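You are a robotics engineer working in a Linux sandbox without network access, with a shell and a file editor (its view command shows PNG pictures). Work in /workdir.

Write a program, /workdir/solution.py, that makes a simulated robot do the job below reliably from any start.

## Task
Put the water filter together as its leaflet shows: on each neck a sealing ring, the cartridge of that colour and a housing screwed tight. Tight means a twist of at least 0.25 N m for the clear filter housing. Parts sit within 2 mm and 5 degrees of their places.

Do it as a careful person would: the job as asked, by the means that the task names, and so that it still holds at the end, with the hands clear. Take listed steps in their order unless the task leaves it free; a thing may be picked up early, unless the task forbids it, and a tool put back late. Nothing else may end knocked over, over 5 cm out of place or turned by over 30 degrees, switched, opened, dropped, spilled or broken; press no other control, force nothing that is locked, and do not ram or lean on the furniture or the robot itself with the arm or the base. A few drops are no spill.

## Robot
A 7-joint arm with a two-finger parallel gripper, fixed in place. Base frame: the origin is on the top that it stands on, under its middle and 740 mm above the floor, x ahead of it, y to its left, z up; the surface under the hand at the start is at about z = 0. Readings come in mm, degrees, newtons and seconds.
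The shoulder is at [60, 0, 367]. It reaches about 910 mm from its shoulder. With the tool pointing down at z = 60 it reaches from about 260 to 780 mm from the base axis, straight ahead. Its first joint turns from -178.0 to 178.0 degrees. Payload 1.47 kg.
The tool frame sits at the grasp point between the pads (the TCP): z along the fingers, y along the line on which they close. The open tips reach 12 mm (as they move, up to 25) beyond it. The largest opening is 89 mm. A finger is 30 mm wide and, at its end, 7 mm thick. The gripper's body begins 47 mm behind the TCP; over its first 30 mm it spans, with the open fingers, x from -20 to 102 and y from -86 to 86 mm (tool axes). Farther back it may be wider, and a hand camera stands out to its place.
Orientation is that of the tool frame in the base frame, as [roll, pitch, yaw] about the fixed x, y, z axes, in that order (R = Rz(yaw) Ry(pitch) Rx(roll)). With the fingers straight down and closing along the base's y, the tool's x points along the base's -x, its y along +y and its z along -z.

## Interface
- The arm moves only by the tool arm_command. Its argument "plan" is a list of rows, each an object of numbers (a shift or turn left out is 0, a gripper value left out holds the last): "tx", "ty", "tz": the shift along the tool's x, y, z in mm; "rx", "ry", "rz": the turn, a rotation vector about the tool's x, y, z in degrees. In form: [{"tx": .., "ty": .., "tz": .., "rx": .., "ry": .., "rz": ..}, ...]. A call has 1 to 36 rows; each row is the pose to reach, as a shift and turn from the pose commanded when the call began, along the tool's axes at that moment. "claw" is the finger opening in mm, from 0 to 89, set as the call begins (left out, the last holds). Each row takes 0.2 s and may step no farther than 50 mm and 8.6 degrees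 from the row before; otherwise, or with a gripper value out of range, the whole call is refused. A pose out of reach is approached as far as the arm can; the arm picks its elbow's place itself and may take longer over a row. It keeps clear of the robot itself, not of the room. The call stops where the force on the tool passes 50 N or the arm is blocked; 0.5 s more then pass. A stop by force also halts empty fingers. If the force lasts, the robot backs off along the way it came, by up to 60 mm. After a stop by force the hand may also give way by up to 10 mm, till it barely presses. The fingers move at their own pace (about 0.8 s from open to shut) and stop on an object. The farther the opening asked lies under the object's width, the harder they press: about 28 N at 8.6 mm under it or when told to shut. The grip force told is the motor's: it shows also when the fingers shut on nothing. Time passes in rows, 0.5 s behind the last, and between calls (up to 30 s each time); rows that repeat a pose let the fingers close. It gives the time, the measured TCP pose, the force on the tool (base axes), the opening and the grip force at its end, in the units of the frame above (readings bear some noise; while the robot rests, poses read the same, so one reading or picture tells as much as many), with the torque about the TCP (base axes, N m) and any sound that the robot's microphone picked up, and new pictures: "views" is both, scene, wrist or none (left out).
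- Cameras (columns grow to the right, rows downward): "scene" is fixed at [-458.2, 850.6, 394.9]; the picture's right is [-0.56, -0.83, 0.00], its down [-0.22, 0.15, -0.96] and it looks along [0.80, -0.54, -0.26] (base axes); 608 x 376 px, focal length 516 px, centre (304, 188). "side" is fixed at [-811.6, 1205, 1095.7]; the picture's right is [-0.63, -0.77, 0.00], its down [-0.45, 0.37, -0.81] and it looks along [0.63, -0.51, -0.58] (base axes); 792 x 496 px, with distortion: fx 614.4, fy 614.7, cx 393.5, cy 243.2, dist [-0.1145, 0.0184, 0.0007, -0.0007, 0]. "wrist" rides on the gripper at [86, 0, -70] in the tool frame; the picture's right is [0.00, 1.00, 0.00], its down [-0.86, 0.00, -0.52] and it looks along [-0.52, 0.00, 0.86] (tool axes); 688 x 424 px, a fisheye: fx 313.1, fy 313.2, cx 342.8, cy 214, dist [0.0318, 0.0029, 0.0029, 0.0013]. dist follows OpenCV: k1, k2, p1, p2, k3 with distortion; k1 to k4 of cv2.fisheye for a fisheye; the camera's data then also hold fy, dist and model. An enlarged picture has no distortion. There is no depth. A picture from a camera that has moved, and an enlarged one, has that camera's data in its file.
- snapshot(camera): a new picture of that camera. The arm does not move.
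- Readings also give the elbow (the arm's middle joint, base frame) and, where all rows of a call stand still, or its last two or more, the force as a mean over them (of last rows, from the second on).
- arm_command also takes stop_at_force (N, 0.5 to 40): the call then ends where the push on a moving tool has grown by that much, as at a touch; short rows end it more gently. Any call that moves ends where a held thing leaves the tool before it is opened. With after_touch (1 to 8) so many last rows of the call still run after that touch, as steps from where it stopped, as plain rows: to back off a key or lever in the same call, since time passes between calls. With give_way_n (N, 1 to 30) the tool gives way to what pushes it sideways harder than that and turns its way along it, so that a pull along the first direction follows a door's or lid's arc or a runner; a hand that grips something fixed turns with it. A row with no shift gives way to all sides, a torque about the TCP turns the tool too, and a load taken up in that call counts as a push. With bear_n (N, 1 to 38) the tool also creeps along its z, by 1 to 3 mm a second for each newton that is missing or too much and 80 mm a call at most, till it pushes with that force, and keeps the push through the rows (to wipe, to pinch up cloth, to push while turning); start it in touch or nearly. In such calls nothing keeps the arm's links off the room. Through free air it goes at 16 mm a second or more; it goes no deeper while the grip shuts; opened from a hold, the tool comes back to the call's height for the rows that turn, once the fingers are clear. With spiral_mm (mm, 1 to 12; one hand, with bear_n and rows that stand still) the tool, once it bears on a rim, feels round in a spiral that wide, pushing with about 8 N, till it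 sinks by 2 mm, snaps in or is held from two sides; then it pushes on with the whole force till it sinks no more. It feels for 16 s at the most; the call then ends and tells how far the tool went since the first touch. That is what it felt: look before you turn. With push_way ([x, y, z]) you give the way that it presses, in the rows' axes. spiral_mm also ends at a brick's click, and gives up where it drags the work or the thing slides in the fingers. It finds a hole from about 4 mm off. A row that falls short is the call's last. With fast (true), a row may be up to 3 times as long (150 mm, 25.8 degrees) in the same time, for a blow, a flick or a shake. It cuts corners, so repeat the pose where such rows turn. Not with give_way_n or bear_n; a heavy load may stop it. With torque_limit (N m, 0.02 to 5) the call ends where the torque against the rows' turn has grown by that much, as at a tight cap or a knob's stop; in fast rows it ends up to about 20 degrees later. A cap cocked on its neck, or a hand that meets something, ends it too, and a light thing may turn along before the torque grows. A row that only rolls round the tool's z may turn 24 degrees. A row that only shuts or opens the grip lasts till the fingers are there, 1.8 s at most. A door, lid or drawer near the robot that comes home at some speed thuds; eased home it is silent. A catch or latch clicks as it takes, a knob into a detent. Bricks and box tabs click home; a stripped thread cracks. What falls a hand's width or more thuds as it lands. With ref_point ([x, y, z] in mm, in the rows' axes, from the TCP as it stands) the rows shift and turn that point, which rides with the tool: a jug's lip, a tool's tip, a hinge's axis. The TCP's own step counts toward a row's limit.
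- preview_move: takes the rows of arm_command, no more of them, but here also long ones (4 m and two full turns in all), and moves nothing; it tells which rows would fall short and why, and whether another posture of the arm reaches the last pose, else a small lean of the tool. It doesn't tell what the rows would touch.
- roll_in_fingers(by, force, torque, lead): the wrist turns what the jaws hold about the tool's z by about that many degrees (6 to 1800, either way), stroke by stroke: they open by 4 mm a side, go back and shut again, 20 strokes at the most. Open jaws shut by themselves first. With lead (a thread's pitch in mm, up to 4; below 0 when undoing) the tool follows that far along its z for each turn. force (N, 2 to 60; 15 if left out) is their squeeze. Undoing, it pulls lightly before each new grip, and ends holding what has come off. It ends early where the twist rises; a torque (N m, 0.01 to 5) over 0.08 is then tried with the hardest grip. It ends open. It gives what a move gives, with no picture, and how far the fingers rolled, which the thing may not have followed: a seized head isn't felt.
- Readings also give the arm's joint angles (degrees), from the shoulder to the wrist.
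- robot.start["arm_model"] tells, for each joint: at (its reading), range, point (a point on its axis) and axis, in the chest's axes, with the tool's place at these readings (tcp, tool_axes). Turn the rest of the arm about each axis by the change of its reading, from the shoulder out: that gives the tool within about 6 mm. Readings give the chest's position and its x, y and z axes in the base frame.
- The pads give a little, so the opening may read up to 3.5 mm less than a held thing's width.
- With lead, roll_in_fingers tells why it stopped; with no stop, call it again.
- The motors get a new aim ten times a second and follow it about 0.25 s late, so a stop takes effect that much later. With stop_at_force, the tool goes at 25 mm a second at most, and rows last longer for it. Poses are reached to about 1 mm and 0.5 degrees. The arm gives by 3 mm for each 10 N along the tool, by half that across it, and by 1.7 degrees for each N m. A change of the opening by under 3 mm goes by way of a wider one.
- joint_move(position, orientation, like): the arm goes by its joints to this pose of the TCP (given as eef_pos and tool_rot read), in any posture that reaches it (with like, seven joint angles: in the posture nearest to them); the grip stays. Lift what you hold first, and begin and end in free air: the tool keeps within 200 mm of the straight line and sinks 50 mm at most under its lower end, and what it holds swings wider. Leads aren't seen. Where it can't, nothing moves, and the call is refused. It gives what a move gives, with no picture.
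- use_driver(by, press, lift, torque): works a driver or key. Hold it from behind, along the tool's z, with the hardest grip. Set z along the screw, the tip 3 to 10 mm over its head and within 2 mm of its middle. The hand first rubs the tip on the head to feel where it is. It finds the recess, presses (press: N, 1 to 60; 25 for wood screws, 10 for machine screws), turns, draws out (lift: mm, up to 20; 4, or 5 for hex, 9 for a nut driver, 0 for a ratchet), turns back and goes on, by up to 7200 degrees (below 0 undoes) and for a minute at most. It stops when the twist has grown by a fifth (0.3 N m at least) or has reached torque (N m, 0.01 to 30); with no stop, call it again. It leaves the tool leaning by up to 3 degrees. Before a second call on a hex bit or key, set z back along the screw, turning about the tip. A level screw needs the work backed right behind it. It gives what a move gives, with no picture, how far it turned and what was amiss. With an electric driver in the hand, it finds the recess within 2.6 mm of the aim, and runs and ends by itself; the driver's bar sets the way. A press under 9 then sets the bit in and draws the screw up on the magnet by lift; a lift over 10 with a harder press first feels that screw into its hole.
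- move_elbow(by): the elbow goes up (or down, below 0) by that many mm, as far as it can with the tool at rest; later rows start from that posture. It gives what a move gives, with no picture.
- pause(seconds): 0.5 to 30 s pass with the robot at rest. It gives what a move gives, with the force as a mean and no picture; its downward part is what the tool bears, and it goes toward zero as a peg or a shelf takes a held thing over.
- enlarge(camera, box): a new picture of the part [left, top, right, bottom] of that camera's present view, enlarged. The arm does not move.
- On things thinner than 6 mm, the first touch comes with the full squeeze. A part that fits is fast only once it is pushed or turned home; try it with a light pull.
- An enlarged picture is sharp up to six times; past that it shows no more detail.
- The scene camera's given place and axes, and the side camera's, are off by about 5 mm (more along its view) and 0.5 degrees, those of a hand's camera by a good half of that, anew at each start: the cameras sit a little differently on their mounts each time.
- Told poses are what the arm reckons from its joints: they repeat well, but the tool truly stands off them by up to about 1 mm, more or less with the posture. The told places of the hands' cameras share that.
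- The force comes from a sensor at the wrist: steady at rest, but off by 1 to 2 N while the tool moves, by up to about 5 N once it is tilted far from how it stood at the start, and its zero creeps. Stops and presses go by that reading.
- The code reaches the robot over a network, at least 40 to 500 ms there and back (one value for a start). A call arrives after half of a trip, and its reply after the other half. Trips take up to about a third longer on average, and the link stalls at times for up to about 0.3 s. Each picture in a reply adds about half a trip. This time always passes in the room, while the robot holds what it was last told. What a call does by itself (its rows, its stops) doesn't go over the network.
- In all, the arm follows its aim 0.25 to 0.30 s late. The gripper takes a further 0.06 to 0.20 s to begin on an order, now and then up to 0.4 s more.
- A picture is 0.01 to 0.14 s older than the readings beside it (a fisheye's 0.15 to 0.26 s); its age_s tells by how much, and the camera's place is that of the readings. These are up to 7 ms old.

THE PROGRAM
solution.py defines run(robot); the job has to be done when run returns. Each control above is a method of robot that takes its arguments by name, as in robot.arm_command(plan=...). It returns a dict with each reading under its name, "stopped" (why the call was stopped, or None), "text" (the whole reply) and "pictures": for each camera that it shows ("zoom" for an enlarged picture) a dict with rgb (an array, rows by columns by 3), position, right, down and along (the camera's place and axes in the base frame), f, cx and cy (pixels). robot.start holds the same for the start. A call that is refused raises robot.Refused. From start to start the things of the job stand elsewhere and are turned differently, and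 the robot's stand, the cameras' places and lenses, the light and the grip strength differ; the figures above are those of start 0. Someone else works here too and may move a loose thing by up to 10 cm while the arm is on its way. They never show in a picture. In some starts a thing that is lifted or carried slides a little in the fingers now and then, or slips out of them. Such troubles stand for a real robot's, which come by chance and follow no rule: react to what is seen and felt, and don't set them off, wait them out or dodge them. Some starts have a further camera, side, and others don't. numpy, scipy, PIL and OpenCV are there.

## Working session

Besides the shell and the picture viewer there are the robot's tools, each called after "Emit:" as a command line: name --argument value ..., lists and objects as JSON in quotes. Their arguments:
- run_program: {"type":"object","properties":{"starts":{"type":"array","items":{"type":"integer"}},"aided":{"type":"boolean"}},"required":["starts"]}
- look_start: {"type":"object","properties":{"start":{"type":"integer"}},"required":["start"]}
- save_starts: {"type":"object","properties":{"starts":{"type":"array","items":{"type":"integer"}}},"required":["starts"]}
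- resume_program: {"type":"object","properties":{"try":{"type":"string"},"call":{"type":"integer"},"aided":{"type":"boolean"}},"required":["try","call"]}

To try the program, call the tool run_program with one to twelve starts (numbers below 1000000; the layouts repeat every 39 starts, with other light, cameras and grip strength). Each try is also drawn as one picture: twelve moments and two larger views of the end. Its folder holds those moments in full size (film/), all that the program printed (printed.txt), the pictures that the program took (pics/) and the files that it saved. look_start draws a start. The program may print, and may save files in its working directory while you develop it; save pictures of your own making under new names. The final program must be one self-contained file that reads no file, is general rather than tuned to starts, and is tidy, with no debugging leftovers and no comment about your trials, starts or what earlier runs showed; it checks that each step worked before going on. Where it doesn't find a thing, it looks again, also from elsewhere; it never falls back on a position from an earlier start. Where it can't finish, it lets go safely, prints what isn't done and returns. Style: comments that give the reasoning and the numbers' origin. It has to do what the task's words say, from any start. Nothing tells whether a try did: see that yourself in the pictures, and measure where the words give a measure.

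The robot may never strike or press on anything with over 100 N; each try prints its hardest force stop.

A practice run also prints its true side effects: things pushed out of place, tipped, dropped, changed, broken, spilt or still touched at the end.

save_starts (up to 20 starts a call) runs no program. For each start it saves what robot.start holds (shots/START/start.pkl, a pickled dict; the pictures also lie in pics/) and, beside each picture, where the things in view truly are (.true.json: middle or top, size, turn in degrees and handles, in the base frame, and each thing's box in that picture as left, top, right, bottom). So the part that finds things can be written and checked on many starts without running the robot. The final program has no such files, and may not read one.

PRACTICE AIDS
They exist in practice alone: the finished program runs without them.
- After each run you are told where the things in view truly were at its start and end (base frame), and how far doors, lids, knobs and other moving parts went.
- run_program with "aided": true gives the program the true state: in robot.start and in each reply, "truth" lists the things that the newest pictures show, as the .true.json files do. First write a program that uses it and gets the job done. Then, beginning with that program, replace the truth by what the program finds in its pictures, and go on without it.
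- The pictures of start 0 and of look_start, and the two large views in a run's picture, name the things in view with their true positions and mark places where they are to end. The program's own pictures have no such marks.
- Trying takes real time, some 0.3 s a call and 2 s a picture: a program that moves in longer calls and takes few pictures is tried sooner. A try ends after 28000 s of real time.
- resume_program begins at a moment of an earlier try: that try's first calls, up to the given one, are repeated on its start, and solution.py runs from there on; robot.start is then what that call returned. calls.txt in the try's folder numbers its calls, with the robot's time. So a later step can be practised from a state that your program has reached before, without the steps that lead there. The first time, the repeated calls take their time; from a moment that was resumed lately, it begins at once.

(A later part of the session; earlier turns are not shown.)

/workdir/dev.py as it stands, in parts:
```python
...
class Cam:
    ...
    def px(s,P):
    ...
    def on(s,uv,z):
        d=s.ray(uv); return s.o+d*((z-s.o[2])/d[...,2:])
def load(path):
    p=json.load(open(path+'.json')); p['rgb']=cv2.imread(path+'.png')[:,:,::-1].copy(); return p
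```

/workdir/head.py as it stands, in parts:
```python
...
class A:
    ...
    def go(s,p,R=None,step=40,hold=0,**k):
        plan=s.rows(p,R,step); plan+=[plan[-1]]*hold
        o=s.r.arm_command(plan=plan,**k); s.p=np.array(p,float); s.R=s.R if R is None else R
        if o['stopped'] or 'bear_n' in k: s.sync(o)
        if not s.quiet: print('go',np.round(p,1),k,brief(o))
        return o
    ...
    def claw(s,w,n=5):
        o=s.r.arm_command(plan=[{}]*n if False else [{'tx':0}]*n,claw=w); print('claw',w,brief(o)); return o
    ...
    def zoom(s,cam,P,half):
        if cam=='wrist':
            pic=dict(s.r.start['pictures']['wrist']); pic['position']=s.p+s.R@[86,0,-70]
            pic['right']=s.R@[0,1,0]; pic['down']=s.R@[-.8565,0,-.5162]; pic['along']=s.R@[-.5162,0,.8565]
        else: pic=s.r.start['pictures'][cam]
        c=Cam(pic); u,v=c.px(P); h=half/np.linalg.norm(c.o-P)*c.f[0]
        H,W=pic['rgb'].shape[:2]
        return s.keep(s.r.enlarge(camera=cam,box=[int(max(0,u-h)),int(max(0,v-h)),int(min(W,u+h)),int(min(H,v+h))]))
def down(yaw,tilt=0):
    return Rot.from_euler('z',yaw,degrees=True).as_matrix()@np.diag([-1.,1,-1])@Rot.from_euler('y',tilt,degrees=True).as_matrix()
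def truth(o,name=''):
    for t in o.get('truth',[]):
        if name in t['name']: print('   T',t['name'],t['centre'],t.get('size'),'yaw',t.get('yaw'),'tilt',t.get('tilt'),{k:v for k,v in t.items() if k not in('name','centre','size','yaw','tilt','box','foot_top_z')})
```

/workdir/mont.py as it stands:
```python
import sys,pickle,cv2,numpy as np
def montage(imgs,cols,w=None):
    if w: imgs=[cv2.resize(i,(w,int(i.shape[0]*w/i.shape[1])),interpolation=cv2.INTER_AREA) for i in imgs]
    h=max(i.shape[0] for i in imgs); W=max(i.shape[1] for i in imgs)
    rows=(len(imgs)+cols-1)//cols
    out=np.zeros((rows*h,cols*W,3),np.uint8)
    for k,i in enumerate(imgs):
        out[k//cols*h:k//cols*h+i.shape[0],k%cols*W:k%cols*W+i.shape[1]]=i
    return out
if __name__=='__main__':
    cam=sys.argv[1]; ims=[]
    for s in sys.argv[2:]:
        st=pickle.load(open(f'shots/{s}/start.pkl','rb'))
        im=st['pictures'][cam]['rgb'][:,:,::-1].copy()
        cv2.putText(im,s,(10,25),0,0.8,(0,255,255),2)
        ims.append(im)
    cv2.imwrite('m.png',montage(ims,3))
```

```bash
cd /workdir; grep "'text'" runs/004_start0/printed.txt | sed "s/'truth.*//" ; grep ^go runs/004_start0/printed.txt | cut -c1-260| head -8; ls runs/004_start0/pics | grep png | tr '\n' ' '; python3 -c "
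import cv2,glob
from mont import montage
fs=sorted(glob.glob('runs/004_start0/pics/*zoom*.png'))
cv2.imwrite('m.png',montage([cv2.imread(f) for f in fs[:1]+fs[4:]],3))
"
```

```text
{'stopped': None, 'text': "would fall short: row 3 (row 3: the arm would meet the robot's body; short by 11.0 mm and 0.0 degrees; another posture of the arm reaches the last pose)", 'would fall short': "row 3 (row 3: the arm would meet the robot's body; short by 11.0 mm and 0.0 degrees; another posture of the arm reaches the last pose)", 
{'stopped': None, 'text': 'would fall short: row 2 (row 2: joint 2, 7 at its end (1 is at the shoulder); short by 2.0 mm and 23.0 degrees; another posture of the arm reaches the last pose)', 'would fall short': 'row 2 (row 2: joint 2, 7 at its end (1 is at the shoulder); short by 2.0 mm and 23.0 degrees; another posture of the arm reaches the last pose)', 
{'stopped': None, 'text': 'every row is in reach', 'every row is in reach': '', 
go [213 335 250] {} time: 1.7 | eef_pos: [212.5, 334.2, 249.9] | tool_rot: [179.9, 0.0, -180.0] | force: [0.3, 0.1, -0.1] | torque: [-0.03, 0.04, 0.0] | gripper_width: 88.8 | grasp_force: 0.0 | joint angles: [65.7, -13.5, -0.3, 144.8, 0.0, 48.6, -114.6]
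go [213 335 200] {} time: 2.9 | eef_pos: [212.4, 335.2, 199.8] | tool_rot: [-179.9, 0.0, -180.0] | force: [-0.1, -0.4, -0.3] | torque: [0.06, -0.01, 0.0] | gripper_width: 88.8 | grasp_force: 0.1 | joint angles: [65.5, -6.9, 0.1, 147.9, 0.0, 39.1, -114.4]
go [213 335 130] {} time: 4.5 | eef_pos: [213.0, 334.3, 129.9] | tool_rot: [-180.0, 0.0, -180.0] | force: [-0.2, -0.2, -0.2] | mean force: [0.04, 0.25, -0.57] | torque: [0.02, -0.02, 0.0] | gripper_width: 88.8 | grasp_force: 0.2 | joint angles: [64.8, 4.8, 0.6
go [213 335 200] {} time: 6.5 | eef_pos: [212.7, 334.1, 200.4] | tool_rot: [179.9, 0.1, -180.0] | force: [-0.1, -0.3, -0.5] | torque: [0.05, -0.02, 0.0] | gripper_width: 88.8 | grasp_force: 0.0 | joint angles: [64.1, -7.3, 1.3, 148.2, 0.2, 38.9, -114.7]
go [213 335 200] {} time: 9.7 | eef_pos: [212.6, 334.9, 200.1] | tool_rot: [180.0, 0.0, 90.0] | force: [-0.2, -0.1, -0.2] | torque: [0.02, -0.02, 0.0] | gripper_width: 88.8 | grasp_force: 0.0 | joint angles: [56.2, -7.1, 9.4, 148.0, 1.8, 39.1, -25.8]
go [213 335 130] {} time: 11.2 | eef_pos: [212.9, 334.5, 130.4] | tool_rot: [180.0, 0.1, 90.1] | force: [0.4, -0.2, -0.4] | mean force: [0.07, 0.42, -0.64] | torque: [0.04, 0.06, 0.0] | gripper_width: 88.8 | grasp_force: 0.1 | joint angles: [55.4, 4.8, 9.8, 15
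go [213 335 200] {} time: 13.2 | eef_pos: [212.6, 334.2, 200.0] | tool_rot: [180.0, 0.0, 90.1] | force: [0.0, 0.4, -0.6] | torque: [-0.07, 0.01, 0.0] | gripper_width: 88.8 | grasp_force: 0.0 | joint angles: [55.0, -7.3, 10.6, 148.2, 2.1, 39.0, -26.2]
go [213 335 200] {} time: 16.4 | eef_pos: [212.2, 334.9, 199.9] | tool_rot: [180.0, 0.1, -0.2] | force: [-0.2, -0.1, -0.1] | torque: [0.03, -0.03, 0.0] | gripper_width: 88.8 | grasp_force: 0.1 | joint angles: [52.3, -7.2, 13.4, 148.0, 2.8, 39.0, 63.6]
000_scene.png 000_side.png 000_wrist.png 004_wrist.png 005_zoom.png 011_wrist.png 012_zoom.png 017_wrist.png 018_zoom.png 023_wrist.png 024_zoom.png 034_zoom.png 035_wrist.png 037_zoom.png 038_wrist.png 041_zoom.png 042_wrist.png 044_zoom.png 045_zoom.png 
```

View /workdir/m.png

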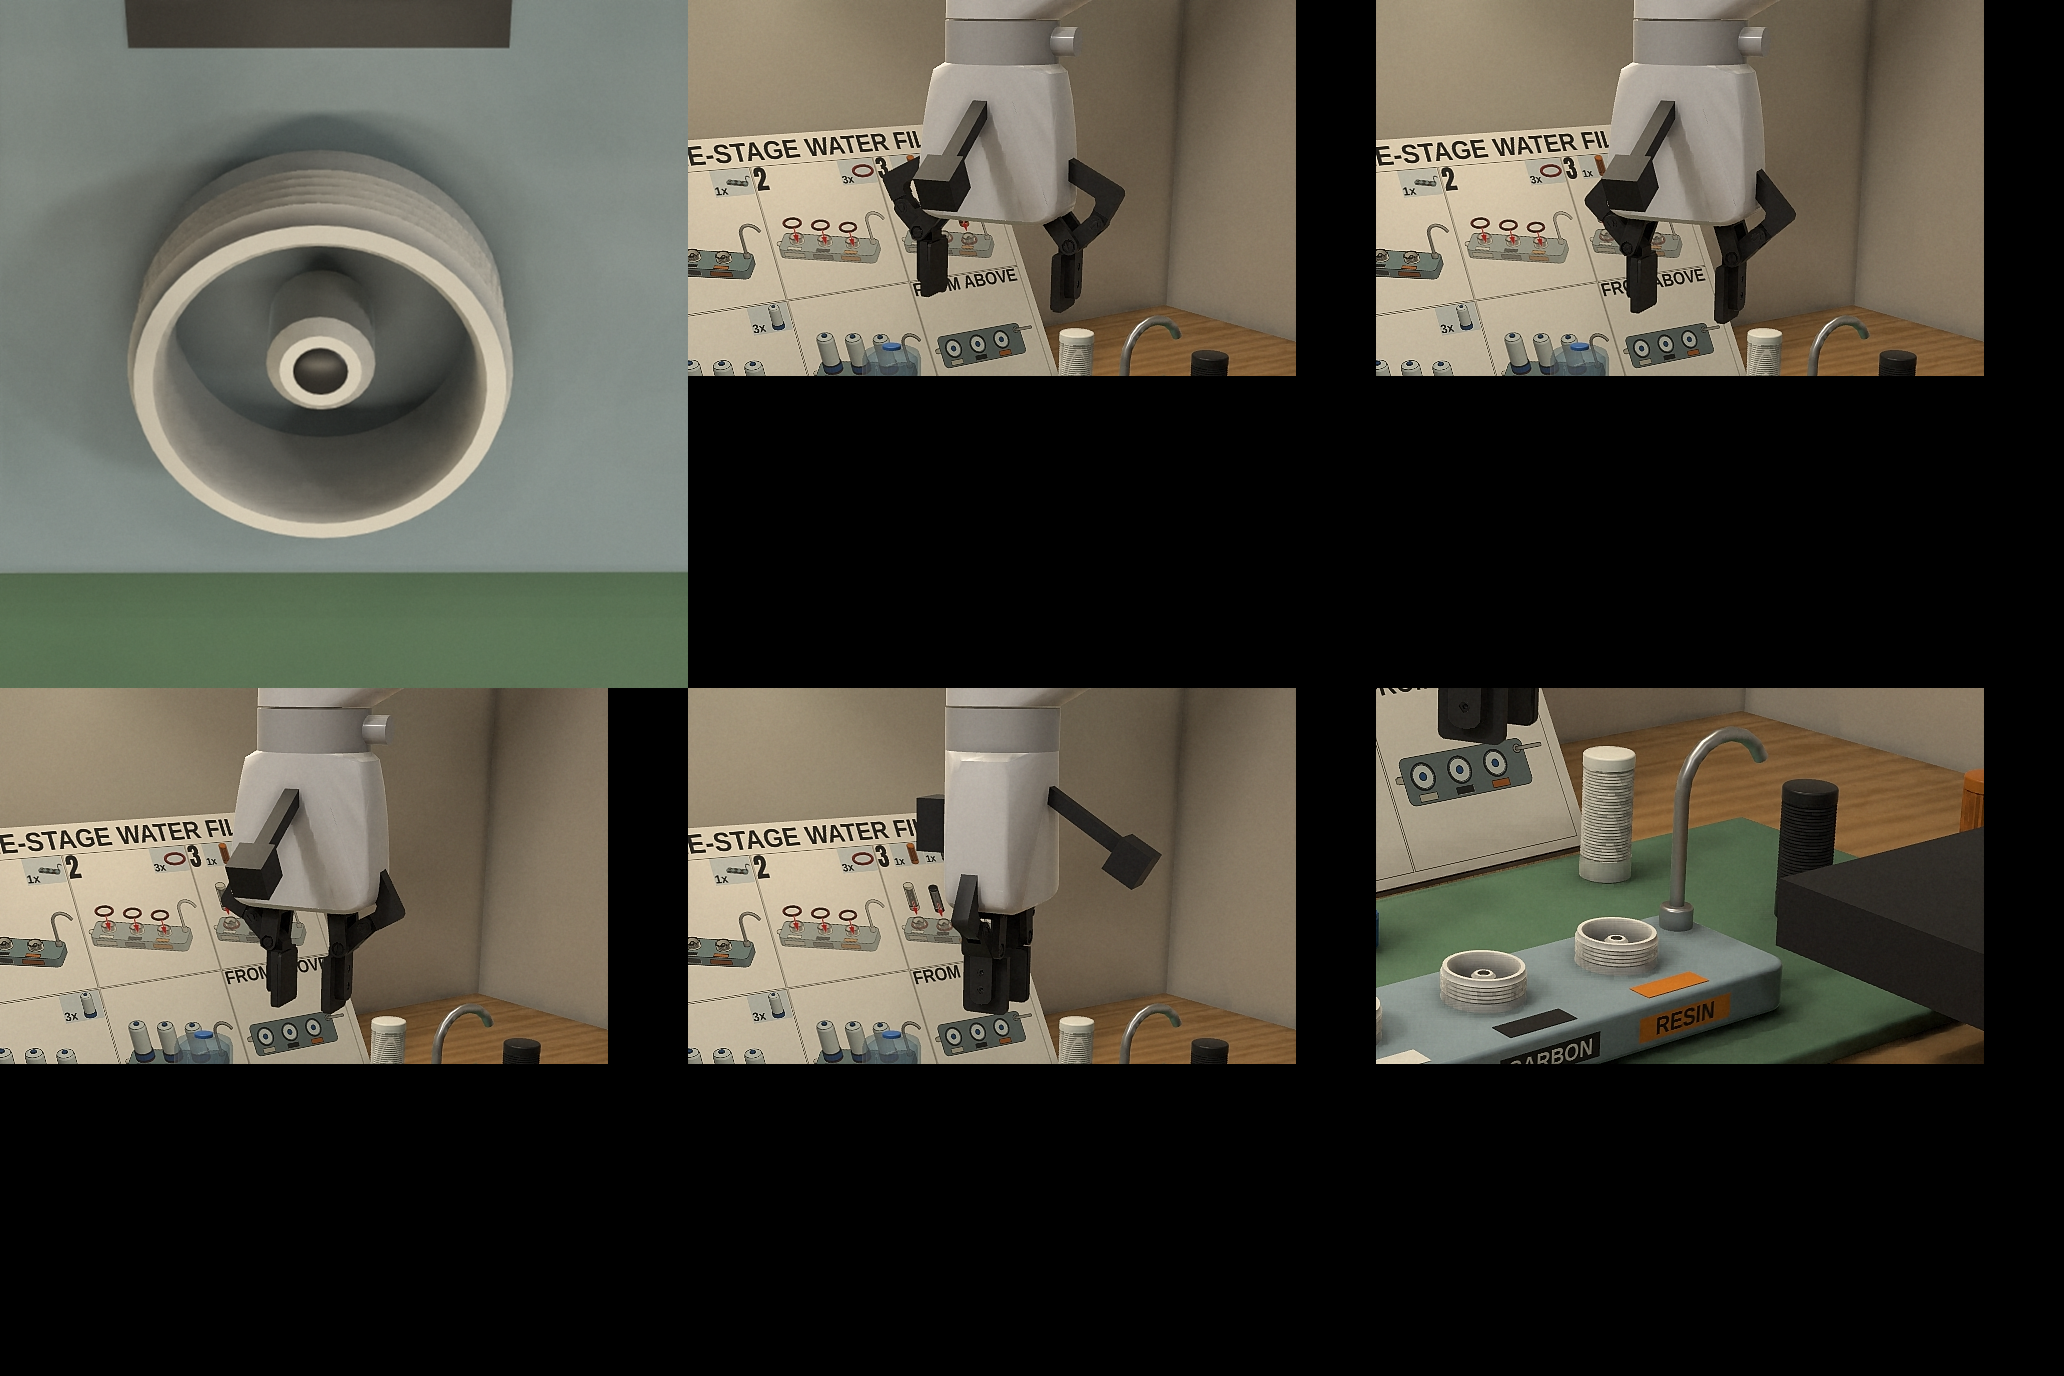

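```bash
cd /workdir; cat > fit1.py <<'E'
from dev import *
from scipy.optimize import least_squares
from scipy.ndimage import map_coordinates, gaussian_filter
d='runs/004_start0/'
pics=[pickle.load(open(d+f'o{i}.pkl','rb')) for i in range(8)]
print(pics[1].keys())
Z=[list(p['pictures'].values())[0] for p in pics[1::2]]
th=np.linspace(0,2*np.pi,90,endpoint=False); U=np.c_[np.cos(th),np.sin(th),0*th]
def cam(p,x):
    c=Cam(p); c.o=c.o+c.R@x[:3]; c.R=c.R@Rot.from_rotvec(x[3:6],degrees=True).as_matrix(); return c
def edges(c,C,r,pol,w):
    g=gaussian_filter(c.rgb.astype(float).mean(-1),1)
    s=np.linspace(-w,w,81); P=C+U[:,None]*(r+s)[None,:,None]; uv=c.px(P)
    v=map_coordinates(g,[uv[...,1],uv[...,0]],order=1); dv=np.gradient(v,axis=1)*pol
    k=dv.argmax(1); return uv[np.arange(len(k)),k]
x=np.r_[np.zeros(6),213,335,58,19,17]
# first per-view
cs=[]
for p in Z:
    c=Cam(p); g=cv2.cvtColor(c.rgb,cv2.COLOR_RGB2GRAY)
    best=None
    for dx in np.arange(-6,6,.5):
      for dy in np.arange(-6,6,.5):
        uv=c.px(np.array([213+dx,335+dy,58])+U*18.2).round().astype(int).clip(0,687); s=g[uv[:,1],uv[:,0]].mean()
        if best is None or s>best[0]: best=(s,np.array([213+dx,335+dy,58]))
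    print(best); cs.append(best[1])
E=[(edges(Cam(p),C,19.0,-1,1.2),edges(Cam(p),C,17.2,1,1.2)) for p,C in zip(Z,cs)]
def res(x):
    out=[]
    for p,(eo,ei) in zip(Z,E):
        c=cam(p,x)
        for e,r in((eo,x[9]),(ei,x[10])):
            out.append(np.linalg.norm(c.on(e,x[8])[:,:2]-x[6:8],axis=1)-r)
    return np.r_[np.concatenate(out),x[:3]/3*.1,x[3:6]/.3*.1]
r=least_squares(res,x,loss='soft_l1',f_scale=.1); x=r.x; print(x.round(2),np.median(abs(r.fun)))
for p,(eo,ei) in zip(Z,E):
    c=cam(p,x); P=c.on(ei,x[8])[:,:2]; q=least_squares(lambda y:np.linalg.norm(P-y[:2],axis=1)-y[2],[213,335,17],loss='soft_l1',f_scale=.1).x; print(q.round(2))
c=cam(Z[0],x)
def pz(uv):  # height at which pixel lies on the axis plane
    return uv
for name,uv,z in [('outer L/R',[[128,365],[513,365]],55),('spigot',[[266,362],[375,362]],54),('spigot top',[[279,372],[362,372]],56)]:
    P=c.on(uv,z); print(name,np.linalg.norm(P[0]-P[1]))
for z in (38,40,42,44): print(z,c.on([[320,151],[320,437],[320,572],[320,48]],z)[:,0]-x[6])
for z in (54,56,58): print(z,c.on([[321,372]],z)[:,0]-x[6])
np.save('cal0.npy',x)
W=[cam(list(p['pictures'].values())[0],x) for p in pics[0::2]]
cv2.imwrite('m.png',np.vstack([np.hstack([w.rgb[:,:,::-1] for w in W[:2]]),np.hstack([w.rgb[:,:,::-1] for w in W[2:]])]))
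E
python3 fit1.py
```

```text
dict_keys(['stopped', 'text', '5.07 times; it has an f, cx and cy of its own', 'truth', 'pictures'])
(np.float64(196.22222222222223), array([218.5, 332. ,  58. ]))
(np.float64(162.1888888888889), array([218.5, 333. ,  58. ]))
(np.float64(174.07777777777778), array([218.5, 329.5,  58. ]))
(np.float64(203.32222222222222), array([217.5, 330. ,  58. ]))
[-1.5100e+00 -1.5200e+00  1.4295e+02  3.0000e-02  3.3200e+00 -6.9000e+00
  2.1368e+02  3.3479e+02  5.4840e+01  3.0400e+00  2.7300e+00] 0.04606002667031328
[213.69 334.76   2.73]
[213.84 334.78   2.76]
[213.68 334.86   2.76]
[213.65 334.79   2.69]
outer L/R 6.271190103500988
spigot 1.8541465418612362
spigot top 1.2939009385909597
38 [ 3.22162866 12.3845366  17.46400524  0.35862863]
40 [ 2.32752219 11.0202353  15.83905089 -0.38856293]
42 [ 1.43341572  9.655934   14.21409653 -1.13575449]
44 [ 0.53930925  8.29163269 12.58914218 -1.88294605]
54 [0.1363512]
56 [-1.11184317]
58 [-2.36003754]
```

View /workdir/m.png

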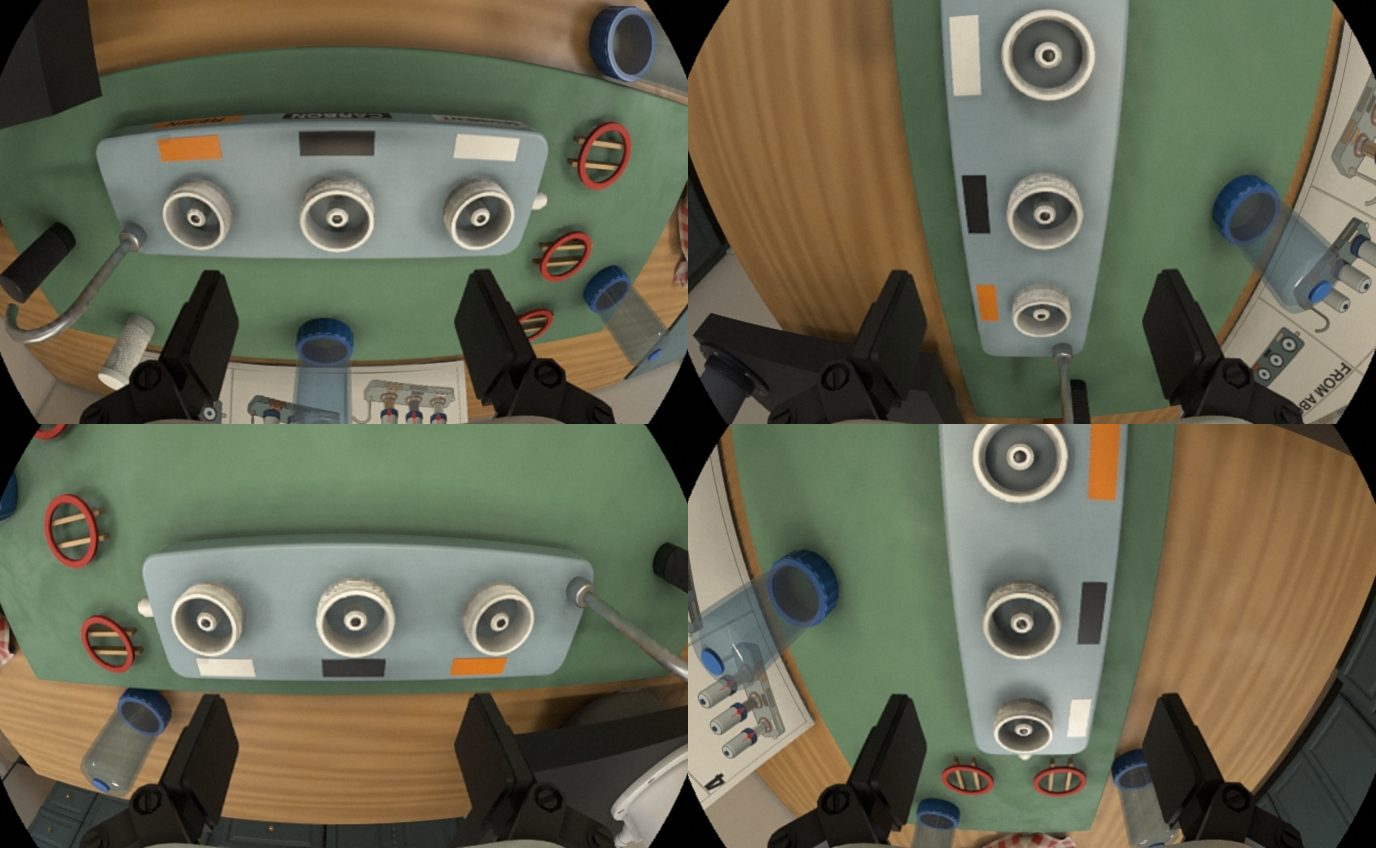

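```bash
cd /workdir; cat > fit1.py <<'E'
from dev import *
np.set_printoptions(suppress=True,linewidth=150)
from scipy.optimize import least_squares
from scipy.ndimage import map_coordinates, gaussian_filter
d='runs/004_start0/'
pics=[pickle.load(open(d+f'o{i}.pkl','rb')) for i in range(8)]
Z=[list(p['pictures'].values())[0] for p in pics[1::2]]
W=[list(p['pictures'].values())[0] for p in pics[0::2]]+[load('runs/003_start0/pics/'+n) for n in ('006_wrist','013_wrist','018_wrist')]
th=np.linspace(0,2*np.pi,90,endpoint=False); U=np.c_[np.cos(th),np.sin(th),0*th]
def cam(p,x):
    c=Cam(p); c.o=c.o+c.R@x[:3]; c.R=c.R@Rot.from_rotvec(x[3:6],degrees=True).as_matrix(); return c
def edges(c,C,r,pol,w):
    g=gaussian_filter(c.rgb.astype(float).mean(-1),.7)
    s=np.linspace(-w,w,81); P=C+U[:,None]*(r+s)[None,:,None]; uv=c.px(P)
    v=map_coordinates(g,[uv[...,1],uv[...,0]],order=3); dv=np.gradient(v,axis=1)*pol if pol else v
    k=dv.argmax(1); return uv[np.arange(len(k)),k]
def find(c,C0,r):
    g=cv2.cvtColor(c.rgb,cv2.COLOR_RGB2GRAY).astype(float); best=None
    for dx in np.arange(-12,12,.5):
      for dy in np.arange(-12,12,.5):
        uv=c.px(C0+[dx,dy,0]+U*r); s=map_coordinates(g,[uv[:,1],uv[:,0]],order=1).mean()
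        if best is None or s>best[0]: best=(s,C0+[dx,dy,0])
    return best
obs=[]
for i,p in enumerate(W+Z):
    c=Cam(p)
    for j,y in enumerate((255,335,415)):
        C0=np.array([218,y-1,56.]); uv=c.px(C0+U*24)
        if uv.min()<0 or uv[:,1].max()>c.rgb.shape[0] or uv[:,0].max()>688: continue
        s,C=find(c,C0,19); print(i,j,round(s),C)
        obs.append((p,j,edges(c,C,19,0,1.5),0) if i<len(W) else (p,j,edges(c,C,18,1,1.2),1))
        if i>=len(W): obs.append((p,j,edges(c,C,19.8,-1,1.2),2))
def res(x):
    out=[]
    for p,j,e,k in obs:
        c=cam(p,x); C=np.array([x[6]+x[12]*(j-1),x[7]+x[11]*(j-1),x[8]]); r=[(x[9]+x[10])/2,x[10],x[9]][k]
        P=c.on(e,x[8]); v=P-C; Q=C+v/np.linalg.norm(v,axis=1,keepdims=True)*r
        out.append(np.linalg.norm(c.px(Q)-e,axis=1)*np.sign(np.linalg.norm(v,axis=1)-r)*313/c.f[0])
    return np.r_[np.concatenate(out),x[:3]/3*.5,x[3:6]/.3*.5]
x=np.r_[np.zeros(6),218,335,56,20,18,80,0]
r=least_squares(res,x,loss='soft_l1',f_scale=.3); x=r.x; print(x.round(2),np.median(abs(r.fun)))
for p,j,e,k in obs:
    c=cam(p,x); P=c.on(e,x[8])[:,:2]; q=least_squares(lambda y:np.linalg.norm(P-y[:2],axis=1)-y[2],[*P.mean(0),17],loss='soft_l1',f_scale=.1).x; print(j,k,q.round(2),end='; ')
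c=cam(Z[0],x); print()
for name,uv,z in [('outer L/R',[[128,365],[513,365]],x[8]-2),('spigot',[[266,362],[375,362]],x[8]-2),('spigot top',[[279,372],[362,372]],x[8])]:
    P=c.on(uv,z); print(name,np.linalg.norm(P[0]-P[1]))
for z in (38,40,42,44): print(z,c.on([[320,151],[320,437],[320,572],[320,48]],z)[:,0]-x[6])
for z in (54,56,58): print(z,c.on([[321,372]],z)[:,0]-x[6])
np.save('cal0.npy',x)
E
python3 fit1.py
```

```text
0 0 206 [219.5 246.5  56. ]
0 1 222 [219.5 331.5  56. ]
0 2 223 [219. 417.  56.]
1 0 187 [220.5 246.   56. ]
1 1 193 [220.5 330.5  56. ]
1 2 216 [220.5 415.   56. ]
2 0 219 [219. 244.  56.]
2 1 233 [219. 329.  56.]
2 2 238 [219.  414.5  56. ]
3 1 212 [218.  330.5  56. ]
3 2 225 [218.  414.5  56. ]
4 0 199 [218.  246.5  56. ]
4 1 206 [218.  331.5  56. ]
4 2 210 [218.  416.5  56. ]
5 0 206 [220.  246.5  56. ]
5 1 208 [220.  331.5  56. ]
5 2 227 [220. 417.  56.]
6 2 199 [219.  415.5  56. ]
7 1 197 [220.5 332.   56. ]
8 1 204 [221.  330.5  56. ]
9 1 214 [219.5 329.   56. ]
10 1 203 [217.5 331.5  56. ]
[ -2.1   -2.08   0.49  -0.56   0.22  -0.05 219.24 330.43  55.82  20.05  17.81  84.86  -0.28] 0.28299884535319597
0 0 [219.31 245.43  18.92]; 1 0 [219.08 330.28  18.92]; 2 0 [218.79 415.24  18.97]; 0 0 [219.33 245.69  18.97]; 1 0 [219.06 330.65  18.87]; 2 0 [218.82 415.31  18.92]; 0 0 [219.73 245.57  18.98]; 1 0 [219.46 330.69  18.94]; 2 0 [219.25 415.6   18.94]; 1 0 [219.4  330.04  18.88]; 2 0 [219.15 415.06  19.13]; 0 0 [219.55 245.79  19.01]; 1 0 [219.23 330.24  18.95]; 2 0 [218.91 414.98  18.91]; 0 0 [219.5  245.92  18.89]; 1 0 [219.45 330.49  18.95]; 2 0 [219.29 415.49  18.97]; 2 0 [218.58 415.34  18.62]; 1 1 [219.61 330.64  17.85]; 1 2 [219.45 330.62  20.03]; 1 1 [219.49 329.96  17.82]; 1 2 [219.48 330.15  20.03]; 1 1 [218.93 330.27  17.87]; 1 2 [219.11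 330.27  20.06]; 1 1 [219.   330.58  17.76]; 1 2 [219.02 330.34  20.  ]; 
outer L/R 41.60380070292666
spigot 11.76492916501722
spigot top 8.869608004784148
38 [-19.8142282   18.73417786  40.19117399 -31.8173789 ]
40 [-20.73451143  17.33416292  38.52412851 -32.58828391]
42 [-21.65479465  15.93414798  36.85708304 -33.35918892]
44 [-22.57507788  14.53413304  35.19003756 -34.13009393]
54 [-1.03880262]
56 [-2.32033275]
58 [-3.60186287]
```

```bash
cd /workdir; cat head.py - > solution.py <<'E'
def run(robot):
    a=A(robot); a.quiet=True
    N=np.array([219.2,415.3,56.])
    a.go([279,530,220],down(-135)); a.go([279,530,220],down(-270),claw=66)
    a.quiet=False
    a.go([279,530,100],hold=2); a.zoom('wrist',np.array([279,530,24.]),40)
    a.go([279,530,41],hold=2,step=20); a.zoom('wrist',np.array([279,530,24.]),40)
    for w in (56,53,50):
        a.claw(w); o=a.zoom('wrist',np.array([279,530,24.]),40); truth(o,'ring')
    a.go([279,530,90],hold=2,step=20); o=a.zoom('wrist',a.p-[0,0,18],40); truth(o,'ring')
    a.go([279,530,120]); a.go([N[0],N[1],120]); a.go([N[0],N[1],84],hold=2); o=a.zoom('wrist',a.p-[0,0,22],40); truth(o,'ring')
    a.zoom('scene',N,40)
    a.go([N[0],N[1],62],stop_at_force=4,step=3); o=a.zoom('wrist',a.p-[0,0,22],40); truth(o,'ring')
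    a.zoom('scene',N,40)
    a.claw(64); a.go(a.p+[0,0,60]); o=a.zoom('wrist',N,40); truth(o,'ring')
E
cat > show.py <<'E'
import sys,glob,cv2
from mont import montage
d=sys.argv[1]; d=sorted(glob.glob('runs/*'))[-1] if d=='last' else d
fs=sorted(glob.glob(d+'/pics/*'+sys.argv[2]+'*.png'))
if len(sys.argv)>5: fs=eval('fs['+sys.argv[5]+']')
ims=[]
for f in fs:
    i=cv2.imread(f); cv2.putText(i,f.split('/')[-1][:3],(5,30),0,1,(0,255,255),2); ims.append(i)
print(d,len(fs)); cv2.imwrite('m.png',montage(ims,int(sys.argv[3]),int(sys.argv[4])))
E
```

```text
(no output)
```

Emit:
run_program --starts '[0]' --aided true

```text
start 0: the program ran to its end; ended at 34 s after 25 calls; force stops 0; side effects: none; picture: runs/005_start0/film.png
truly, at the start (base frame, mm): red sealing ring middle [184.0, 530.0, 22.0], turned 90.0 degrees; white filter cartridge middle [384.0, 108.0, 52.0], turned 119.0 degrees; red sealing ring middle [279.0, 530.0, 22.0], turned 90.0 degrees; black filter cartridge middle [264.0, 60.0, 52.0], turned -94.0 degrees; red sealing ring middle [374.0, 530.0, 22.0], turned 90.0 degrees; orange filter cartridge middle [247.0, -81.0, 40.0], turned 91.0 degrees; clear filter housing middle [99.0, 533.0, 51.0], turned 123.0 degrees; clear filter housing middle [330.0, 618.0, 63.0], turned 112.0 degrees; clear filter housing middle [378.0, 316.0, 63.0], turned -161.0 degrees; filter base middle [213.0, 300.0, 79.0], turned -90.0 degrees; green parts board middle [279.0, 315.0, 10.0], turned -90.0 degrees
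truly, at the end (base frame, mm): red sealing ring middle [184.0, 530.0, 22.0], turned 90.0 degrees; white filter cartridge middle [384.0, 108.0, 52.0], turned 119.0 degrees; red sealing ring middle [278.0, 531.0, 22.0], turned 90.0 degrees; black filter cartridge middle [264.0, 60.0, 52.0], turned -94.0 degrees; red sealing ring middle [374.0, 530.0, 22.0], turned 90.0 degrees; orange filter cartridge middle [247.0, -81.0, 40.0], turned 91.0 degrees; clear filter housing middle [99.0, 533.0, 51.0], turned 123.0 degrees; clear filter housing middle [330.0, 618.0, 63.0], turned 112.0 degrees; clear filter housing middle [378.0, 316.0, 63.0], turned -161.0 degrees; filter base middle [213.0, 300.0, 79.0], turned -90.0 degrees; green parts board middle [279.0, 315.0, 10.0], turned -90.0 degrees; filter leaflet middle [549.0, 270.0, 133.0], turned -89.0 degrees; red napkin middle [262.0, 830.0, 15.0], its own corners [[311.0, 868.0, 1.0], [365.0, 816.0, 1.0], [214.0, 731.0, 6.0], [180.0, 932.0, 1.0]], 35% lying open
9 530 120] {} time: 23.0 | eef_pos: [278.7, 530.1, 120.2] | tool_rot: [-180.0, 0.1, -90.1] | force: [-0.1, -0.4, 0.0] | torque: [0.05, 0.0, 0.0] | gripper_width: 49.2 | grasp_force: 0.1 | joint angles: [94.6, 40.6, -30.8, 102.1, 28.1, 45.0, 139.7]
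go [219.2 415.3 120. ] {} time: 24.6 | eef_pos: [219.1, 414.8, 120.6] | tool_rot: [-179.9, 0.3, -90.2] | force: [-0.1, -0.3, -0.2] | torque: [0.05, -0.02, 0.0] | gripper_width: 49.2 | grasp_force: 0.1 | joint angles: [105.7, 21.3, -35.1, 133.7, 24.2, 30.6, 141.6]
go [219.2 415.3  84. ] {} time: 26.1 | eef_pos: [218.9, 415.0, 84.3] | tool_rot: [-180.0, 0.1, -90.1] | force: [-0.3, -0.1, 0.0] | mean force: [0.02, 0.24, -0.59] | torque: [0.02, -0.05, 0.0] | gripper_width: 49.2 | grasp_force: 0.0 | joint angles: [101.5, 27.1, -29.6, 132.6, 30.3, 26.5, 137.2]
   T red sealing ring [184.0, 530.0, 22.0] [53.0, 53.0, 4.0] yaw 90.0 tilt 0 {}
   T red sealing ring [278.0, 531.0, 22.0] [53.0, 53.0, 4.0] yaw 90.0 tilt 0 {}
   T red sealing ring [374.0, 530.0, 22.0] [53.0, 53.0, 4.0] yaw 90.0 tilt 0 {}
go [219.2 415.3  62. ] {'stop_at_force': 4} time: 29.6 | eef_pos: [219.9, 415.1, 62.8] | tool_rot: [-180.0, 0.1, -90.1] | force: [0.1, 0.1, 0.0] | torque: [0.03, 0.02, 0.01] | gripper_width: 49.2 | grasp_force: 0.1 | joint angles: [98.8, 30.5, -26.3, 131.6, 33.5, 24.1, 134.7] | stopped in row 8: the force on the tool changed by as much as was asked; the commanded pose now lies on the row's line, as far along as the tool got
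   T red sealing ring [184.0, 530.0, 22.0] [53.0, 53.0, 4.0] yaw 90.0 tilt 0 {}
   T red sealing ring [278.0, 531.0, 22.0] [53.0, 53.0, 4.0] yaw 90.0 tilt 0 {}
   T red sealing ring [374.0, 530.0, 22.0] [53.0, 53.0, 4.0] yaw 90.0 tilt 0 {}
claw 64 time: 32.4 | eef_pos: [219.1, 415.3, 62.9] | tool_rot: [-180.0, 0.1, -90.1] | force: [-0.2, -0.2, -0.4] | mean force: [-0.13, -0.21, -0.21] | torque: [0.03, -0.03, 0.0] | gripper_width: 64.4 | grasp_force: 0.0 | joint angles: [98.9, 30.5, -26.3, 131.6, 33.5, 24.1, 134.9]
go [219.9 415.1 122.8] {} time: 33.6 | eef_pos: [218.8, 414.9, 122.2] | tool_rot: [-180.0, 0.2, -90.1] | force: [-0.1, -0.3, -0.5] | torque: [0.04, -0.01, 0.0] | gripper_width: 64.4 | grasp_force: 0.0 | joint angles: [105.6, 20.9, -35.0, 133.6, 23.4, 30.9, 142.2]
   T red sealing ring [184.0, 530.0, 22.0] [53.0, 53.0, 4.0] yaw 90.0 tilt 0 {}
   T red sealing ring [278.0, 531.0, 22.0] [53.0, 53.0, 4.0] yaw 90.0 tilt 0 {}
   T red sealing ring [374.0, 530.0, 22.0] [53.0, 53.0, 4.0] yaw 90.0 tilt 0 {}
```

```bash
cd /workdir; python3 show.py last zoom 4 420; cat $(ls -d runs/* | tail -1)/printed.txt | sed 's/| joint angles.*//' | grep -v "T red sealing ring \[\(184\|374\)"
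```

```text
runs/005_start0 11
go [279 530 100] {} time: 10.1 | eef_pos: [279.1, 529.4, 99.5] | tool_rot: [-180.0, 0.1, -90.1] | force: [-0.1, -0.1, -0.2] | mean force: [0.01, 0.13, -0.63] | torque: [0.01, -0.01, 0.0] | gripper_width: 66.0 | grasp_force: 0.1 
go [279 530  41] {} time: 12.3 | eef_pos: [278.9, 529.7, 41.2] | tool_rot: [-180.0, 0.1, -90.1] | force: [-0.3, -0.2, -0.1] | mean force: [-0.11, 0.19, -0.21] | torque: [0.03, -0.04, 0.0] | gripper_width: 66.0 | grasp_force: 0.0 
claw 56 time: 14.7 | eef_pos: [279.0, 529.6, 41.2] | tool_rot: [-180.0, 0.1, -90.1] | force: [-0.1, 0.0, -0.2] | mean force: [-0.15, -0.04, -0.08] | torque: [0.01, -0.02, 0.0] | gripper_width: 56.0 | grasp_force: 0.0 
   T red sealing ring [279.0, 530.0, 22.0] [53.0, 53.0, 4.0] yaw 90.0 tilt 0 {}
claw 53 time: 16.9 | eef_pos: [279.0, 529.6, 41.2] | tool_rot: [-180.0, 0.1, -90.1] | force: [0.0, -0.1, -0.2] | mean force: [-0.22, -0.15, -0.09] | torque: [0.02, 0.0, 0.0] | gripper_width: 53.2 | grasp_force: 0.8 
   T red sealing ring [278.0, 530.0, 22.0] [53.0, 53.0, 4.0] yaw 90.0 tilt 0 {}
claw 50 time: 19.3 | eef_pos: [279.0, 529.5, 41.1] | tool_rot: [-180.0, 0.1, -90.1] | force: [-0.4, -0.5, 0.6] | mean force: [-0.19, -0.17, 0.11] | torque: [0.01, 0.0, 0.0] | gripper_width: 49.6 | grasp_force: 1.3 
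   T red sealing ring [278.0, 530.0, 22.0] [53.0, 53.0, 4.0] yaw 90.0 tilt 0 {}
go [279 530  90] {} time: 21.5 | eef_pos: [279.0, 530.0, 90.2] | tool_rot: [-180.0, 0.1, -90.1] | force: [0.0, 0.0, 0.1] | mean force: [-0.02, -0.28, 0.02] | torque: [0.0, 0.01, 0.0] | gripper_width: 49.2 | grasp_force: 0.0 
   T red sealing ring [278.0, 531.0, 22.0] [53.0, 53.0, 4.0] yaw 90.0 tilt 0 {}
go [279 530 120] {} time: 23.0 | eef_pos: [278.7, 530.1, 120.2] | tool_rot: [-180.0, 0.1, -90.1] | force: [-0.1, -0.4, 0.0] | torque: [0.05, 0.0, 0.0] | gripper_width: 49.2 | grasp_force: 0.1 
go [219.2 415.3 120. ] {} time: 24.6 | eef_pos: [219.1, 414.8, 120.6] | tool_rot: [-179.9, 0.3, -90.2] | force: [-0.1, -0.3, -0.2] | torque: [0.05, -0.02, 0.0] | gripper_width: 49.2 | grasp_force: 0.1 
go [219.2 415.3  84. ] {} time: 26.1 | eef_pos: [218.9, 415.0, 84.3] | tool_rot: [-180.0, 0.1, -90.1] | force: [-0.3, -0.1, 0.0] | mean force: [0.02, 0.24, -0.59] | torque: [0.02, -0.05, 0.0] | gripper_width: 49.2 | grasp_force: 0.0 
   T red sealing ring [278.0, 531.0, 22.0] [53.0, 53.0, 4.0] yaw 90.0 tilt 0 {}
go [219.2 415.3  62. ] {'stop_at_force': 4} time: 29.6 | eef_pos: [219.9, 415.1, 62.8] | tool_rot: [-180.0, 0.1, -90.1] | force: [0.1, 0.1, 0.0] | torque: [0.03, 0.02, 0.01] | gripper_width: 49.2 | grasp_force: 0.1 
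   T red sealing ring [278.0, 531.0, 22.0] [53.0, 53.0, 4.0] yaw 90.0 tilt 0 {}
claw 64 time: 32.4 | eef_pos: [219.1, 415.3, 62.9] | tool_rot: [-180.0, 0.1, -90.1] | force: [-0.2, -0.2, -0.4] | mean force: [-0.13, -0.21, -0.21] | torque: [0.03, -0.03, 0.0] | gripper_width: 64.4 | grasp_force: 0.0 
go [219.9 415.1 122.8] {} time: 33.6 | eef_pos: [218.8, 414.9, 122.2] | tool_rot: [-180.0, 0.2, -90.1] | force: [-0.1, -0.3, -0.5] | torque: [0.04, -0.01, 0.0] | gripper_width: 64.4 | grasp_force: 0.0 
   T red sealing ring [278.0, 531.0, 22.0] [53.0, 53.0, 4.0] yaw 90.0 tilt 0 {}
```

View /workdir/m.png

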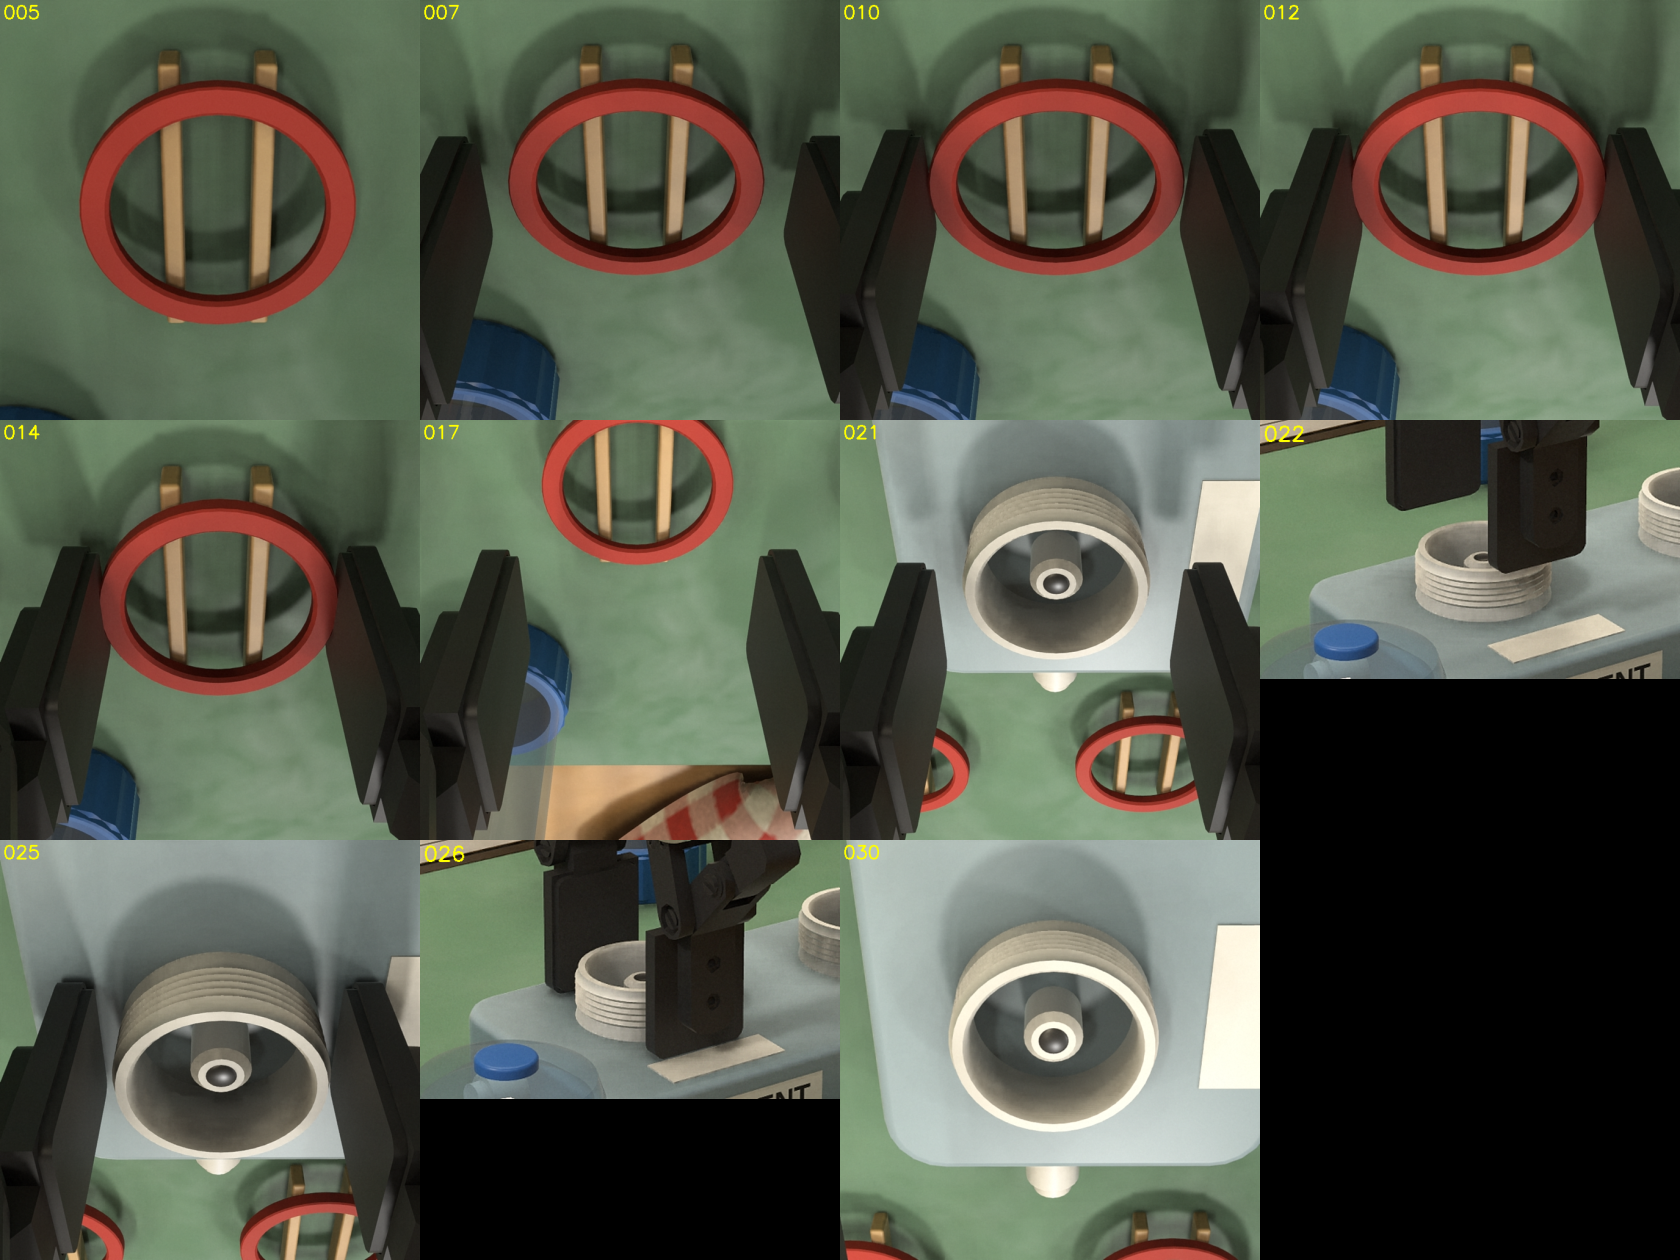

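```bash
cd /workdir; cat head.py - > solution.py <<'E'
def rg(o,xy):
    for t in o['truth']:
        if 'ring' in t['name'] and np.hypot(t['centre'][0]-xy[0],t['centre'][1]-xy[1])<40: print('   T',t['centre'],t['size'],t['tilt'],t['yaw'])
def run(robot):
    a=A(robot); a.quiet=True
    a.go([279,530,220],down(-135)); a.go([279,530,220],down(-270),claw=62)
    a.go([279,530,100])
    for z,w in ((36,52),(36,51),(36,49),(36,46),(38.5,51)):
        a.go([278.5,530,z],hold=1,step=20)
        o=a.r.arm_command(plan=[{'tx':0}]*3,claw=w); print(z,w,o['gripper_width'],o['grasp_force'])
        o=a.go([278.5,530,z+12],hold=2,step=4); print('  lifted',o['gripper_width'],o['grasp_force']);o=a.zoom('wrist',a.p-[0,0,18],40); rg(o,a.p)
        a.go([278.5,530,z],hold=1,step=20); a.r.arm_command(plan=[{'tx':0}]*3,claw=62)
E
```

```text
(no output)
```

Emit:
run_program --starts '[0]' --aided true

```text
start 0: the program ran to its end; ended at 51 s after 33 calls; force stops 0; side effects: none; picture: runs/006_start0/film.png
truly, at the start (base frame, mm): red sealing ring middle [184.0, 530.0, 22.0], turned 90.0 degrees; white filter cartridge middle [384.0, 108.0, 52.0], turned 119.0 degrees; red sealing ring middle [279.0, 530.0, 22.0], turned 90.0 degrees; black filter cartridge middle [264.0, 60.0, 52.0], turned -94.0 degrees; red sealing ring middle [374.0, 530.0, 22.0], turned 90.0 degrees; orange filter cartridge middle [247.0, -81.0, 40.0], turned 91.0 degrees; clear filter housing middle [99.0, 533.0, 51.0], turned 123.0 degrees; clear filter housing middle [330.0, 618.0, 63.0], turned 112.0 degrees; clear filter housing middle [378.0, 316.0, 63.0], turned -161.0 degrees; filter base middle [213.0, 300.0, 79.0], turned -90.0 degrees; green parts board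 middle [279.0, 315.0, 10.0], turned -90.0 degrees
truly, at the end (base frame, mm): red sealing ring middle [184.0, 530.0, 22.0], turned 90.0 degrees; white filter cartridge middle [384.0, 108.0, 52.0], turned 119.0 degrees; red sealing ring middle [279.0, 527.0, 22.0], turned 90.0 degrees; black filter cartridge middle [264.0, 60.0, 52.0], turned -94.0 degrees; red sealing ring middle [374.0, 530.0, 22.0], turned 90.0 degrees; orange filter cartridge middle [247.0, -81.0, 40.0], turned 91.0 degrees; clear filter housing middle [99.0, 533.0, 51.0], turned 123.0 degrees; clear filter housing middle [330.0, 618.0, 63.0], turned 112.0 degrees; clear filter housing middle [378.0, 316.0, 63.0], turned -161.0 degrees; green parts board middle [279.0, 315.0, 10.0], turned -90.0 degrees; filter base middle [213.0, 300.0, 79.0], turned -90.0 degrees; red napkin middle [262.0, 830.0, 15.0], its own corners [[311.0, 868.0, 1.0], [365.0, 816.0, 1.0], [214.0, 731.0, 6.0], [180.0, 932.0, 1.0]], 35% lying open; filter leaflet middle [549.0, 270.0, 133.0], turned -89.0 degrees; tap leaflet middle [414.0, 814.0, -215.0], turned -180.0 degrees
36 52 52.0 0.4
  lifted 52.0 0.0
   T [278.0, 530.0, 22.0] [53.0, 53.0, 4.0] 0 90.0
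36 51 51.2 0.0
  lifted 51.2 0.1
   T [278.0, 531.0, 22.0] [53.0, 53.0, 4.0] 0 90.0
36 49 49.2 0.3
  lifted 49.2 0.3
   T [278.0, 526.0, 39.0] [53.0, 53.0, 4.0] 26 90.0
36 46 46.4 0.5
  lifted 46.0 0.1
   T [278.0, 526.0, 22.0] [53.0, 53.0, 4.0] 0 90.0
38.5 51 51.6 0.4
  lifted 51.2 0.1
   T [278.0, 526.0, 22.0] [53.0, 53.0, 4.0] 0 90.0
```

```bash
cd /workdir; python3 show.py last zoom 5 330
```

```text
runs/006_start0 5
```

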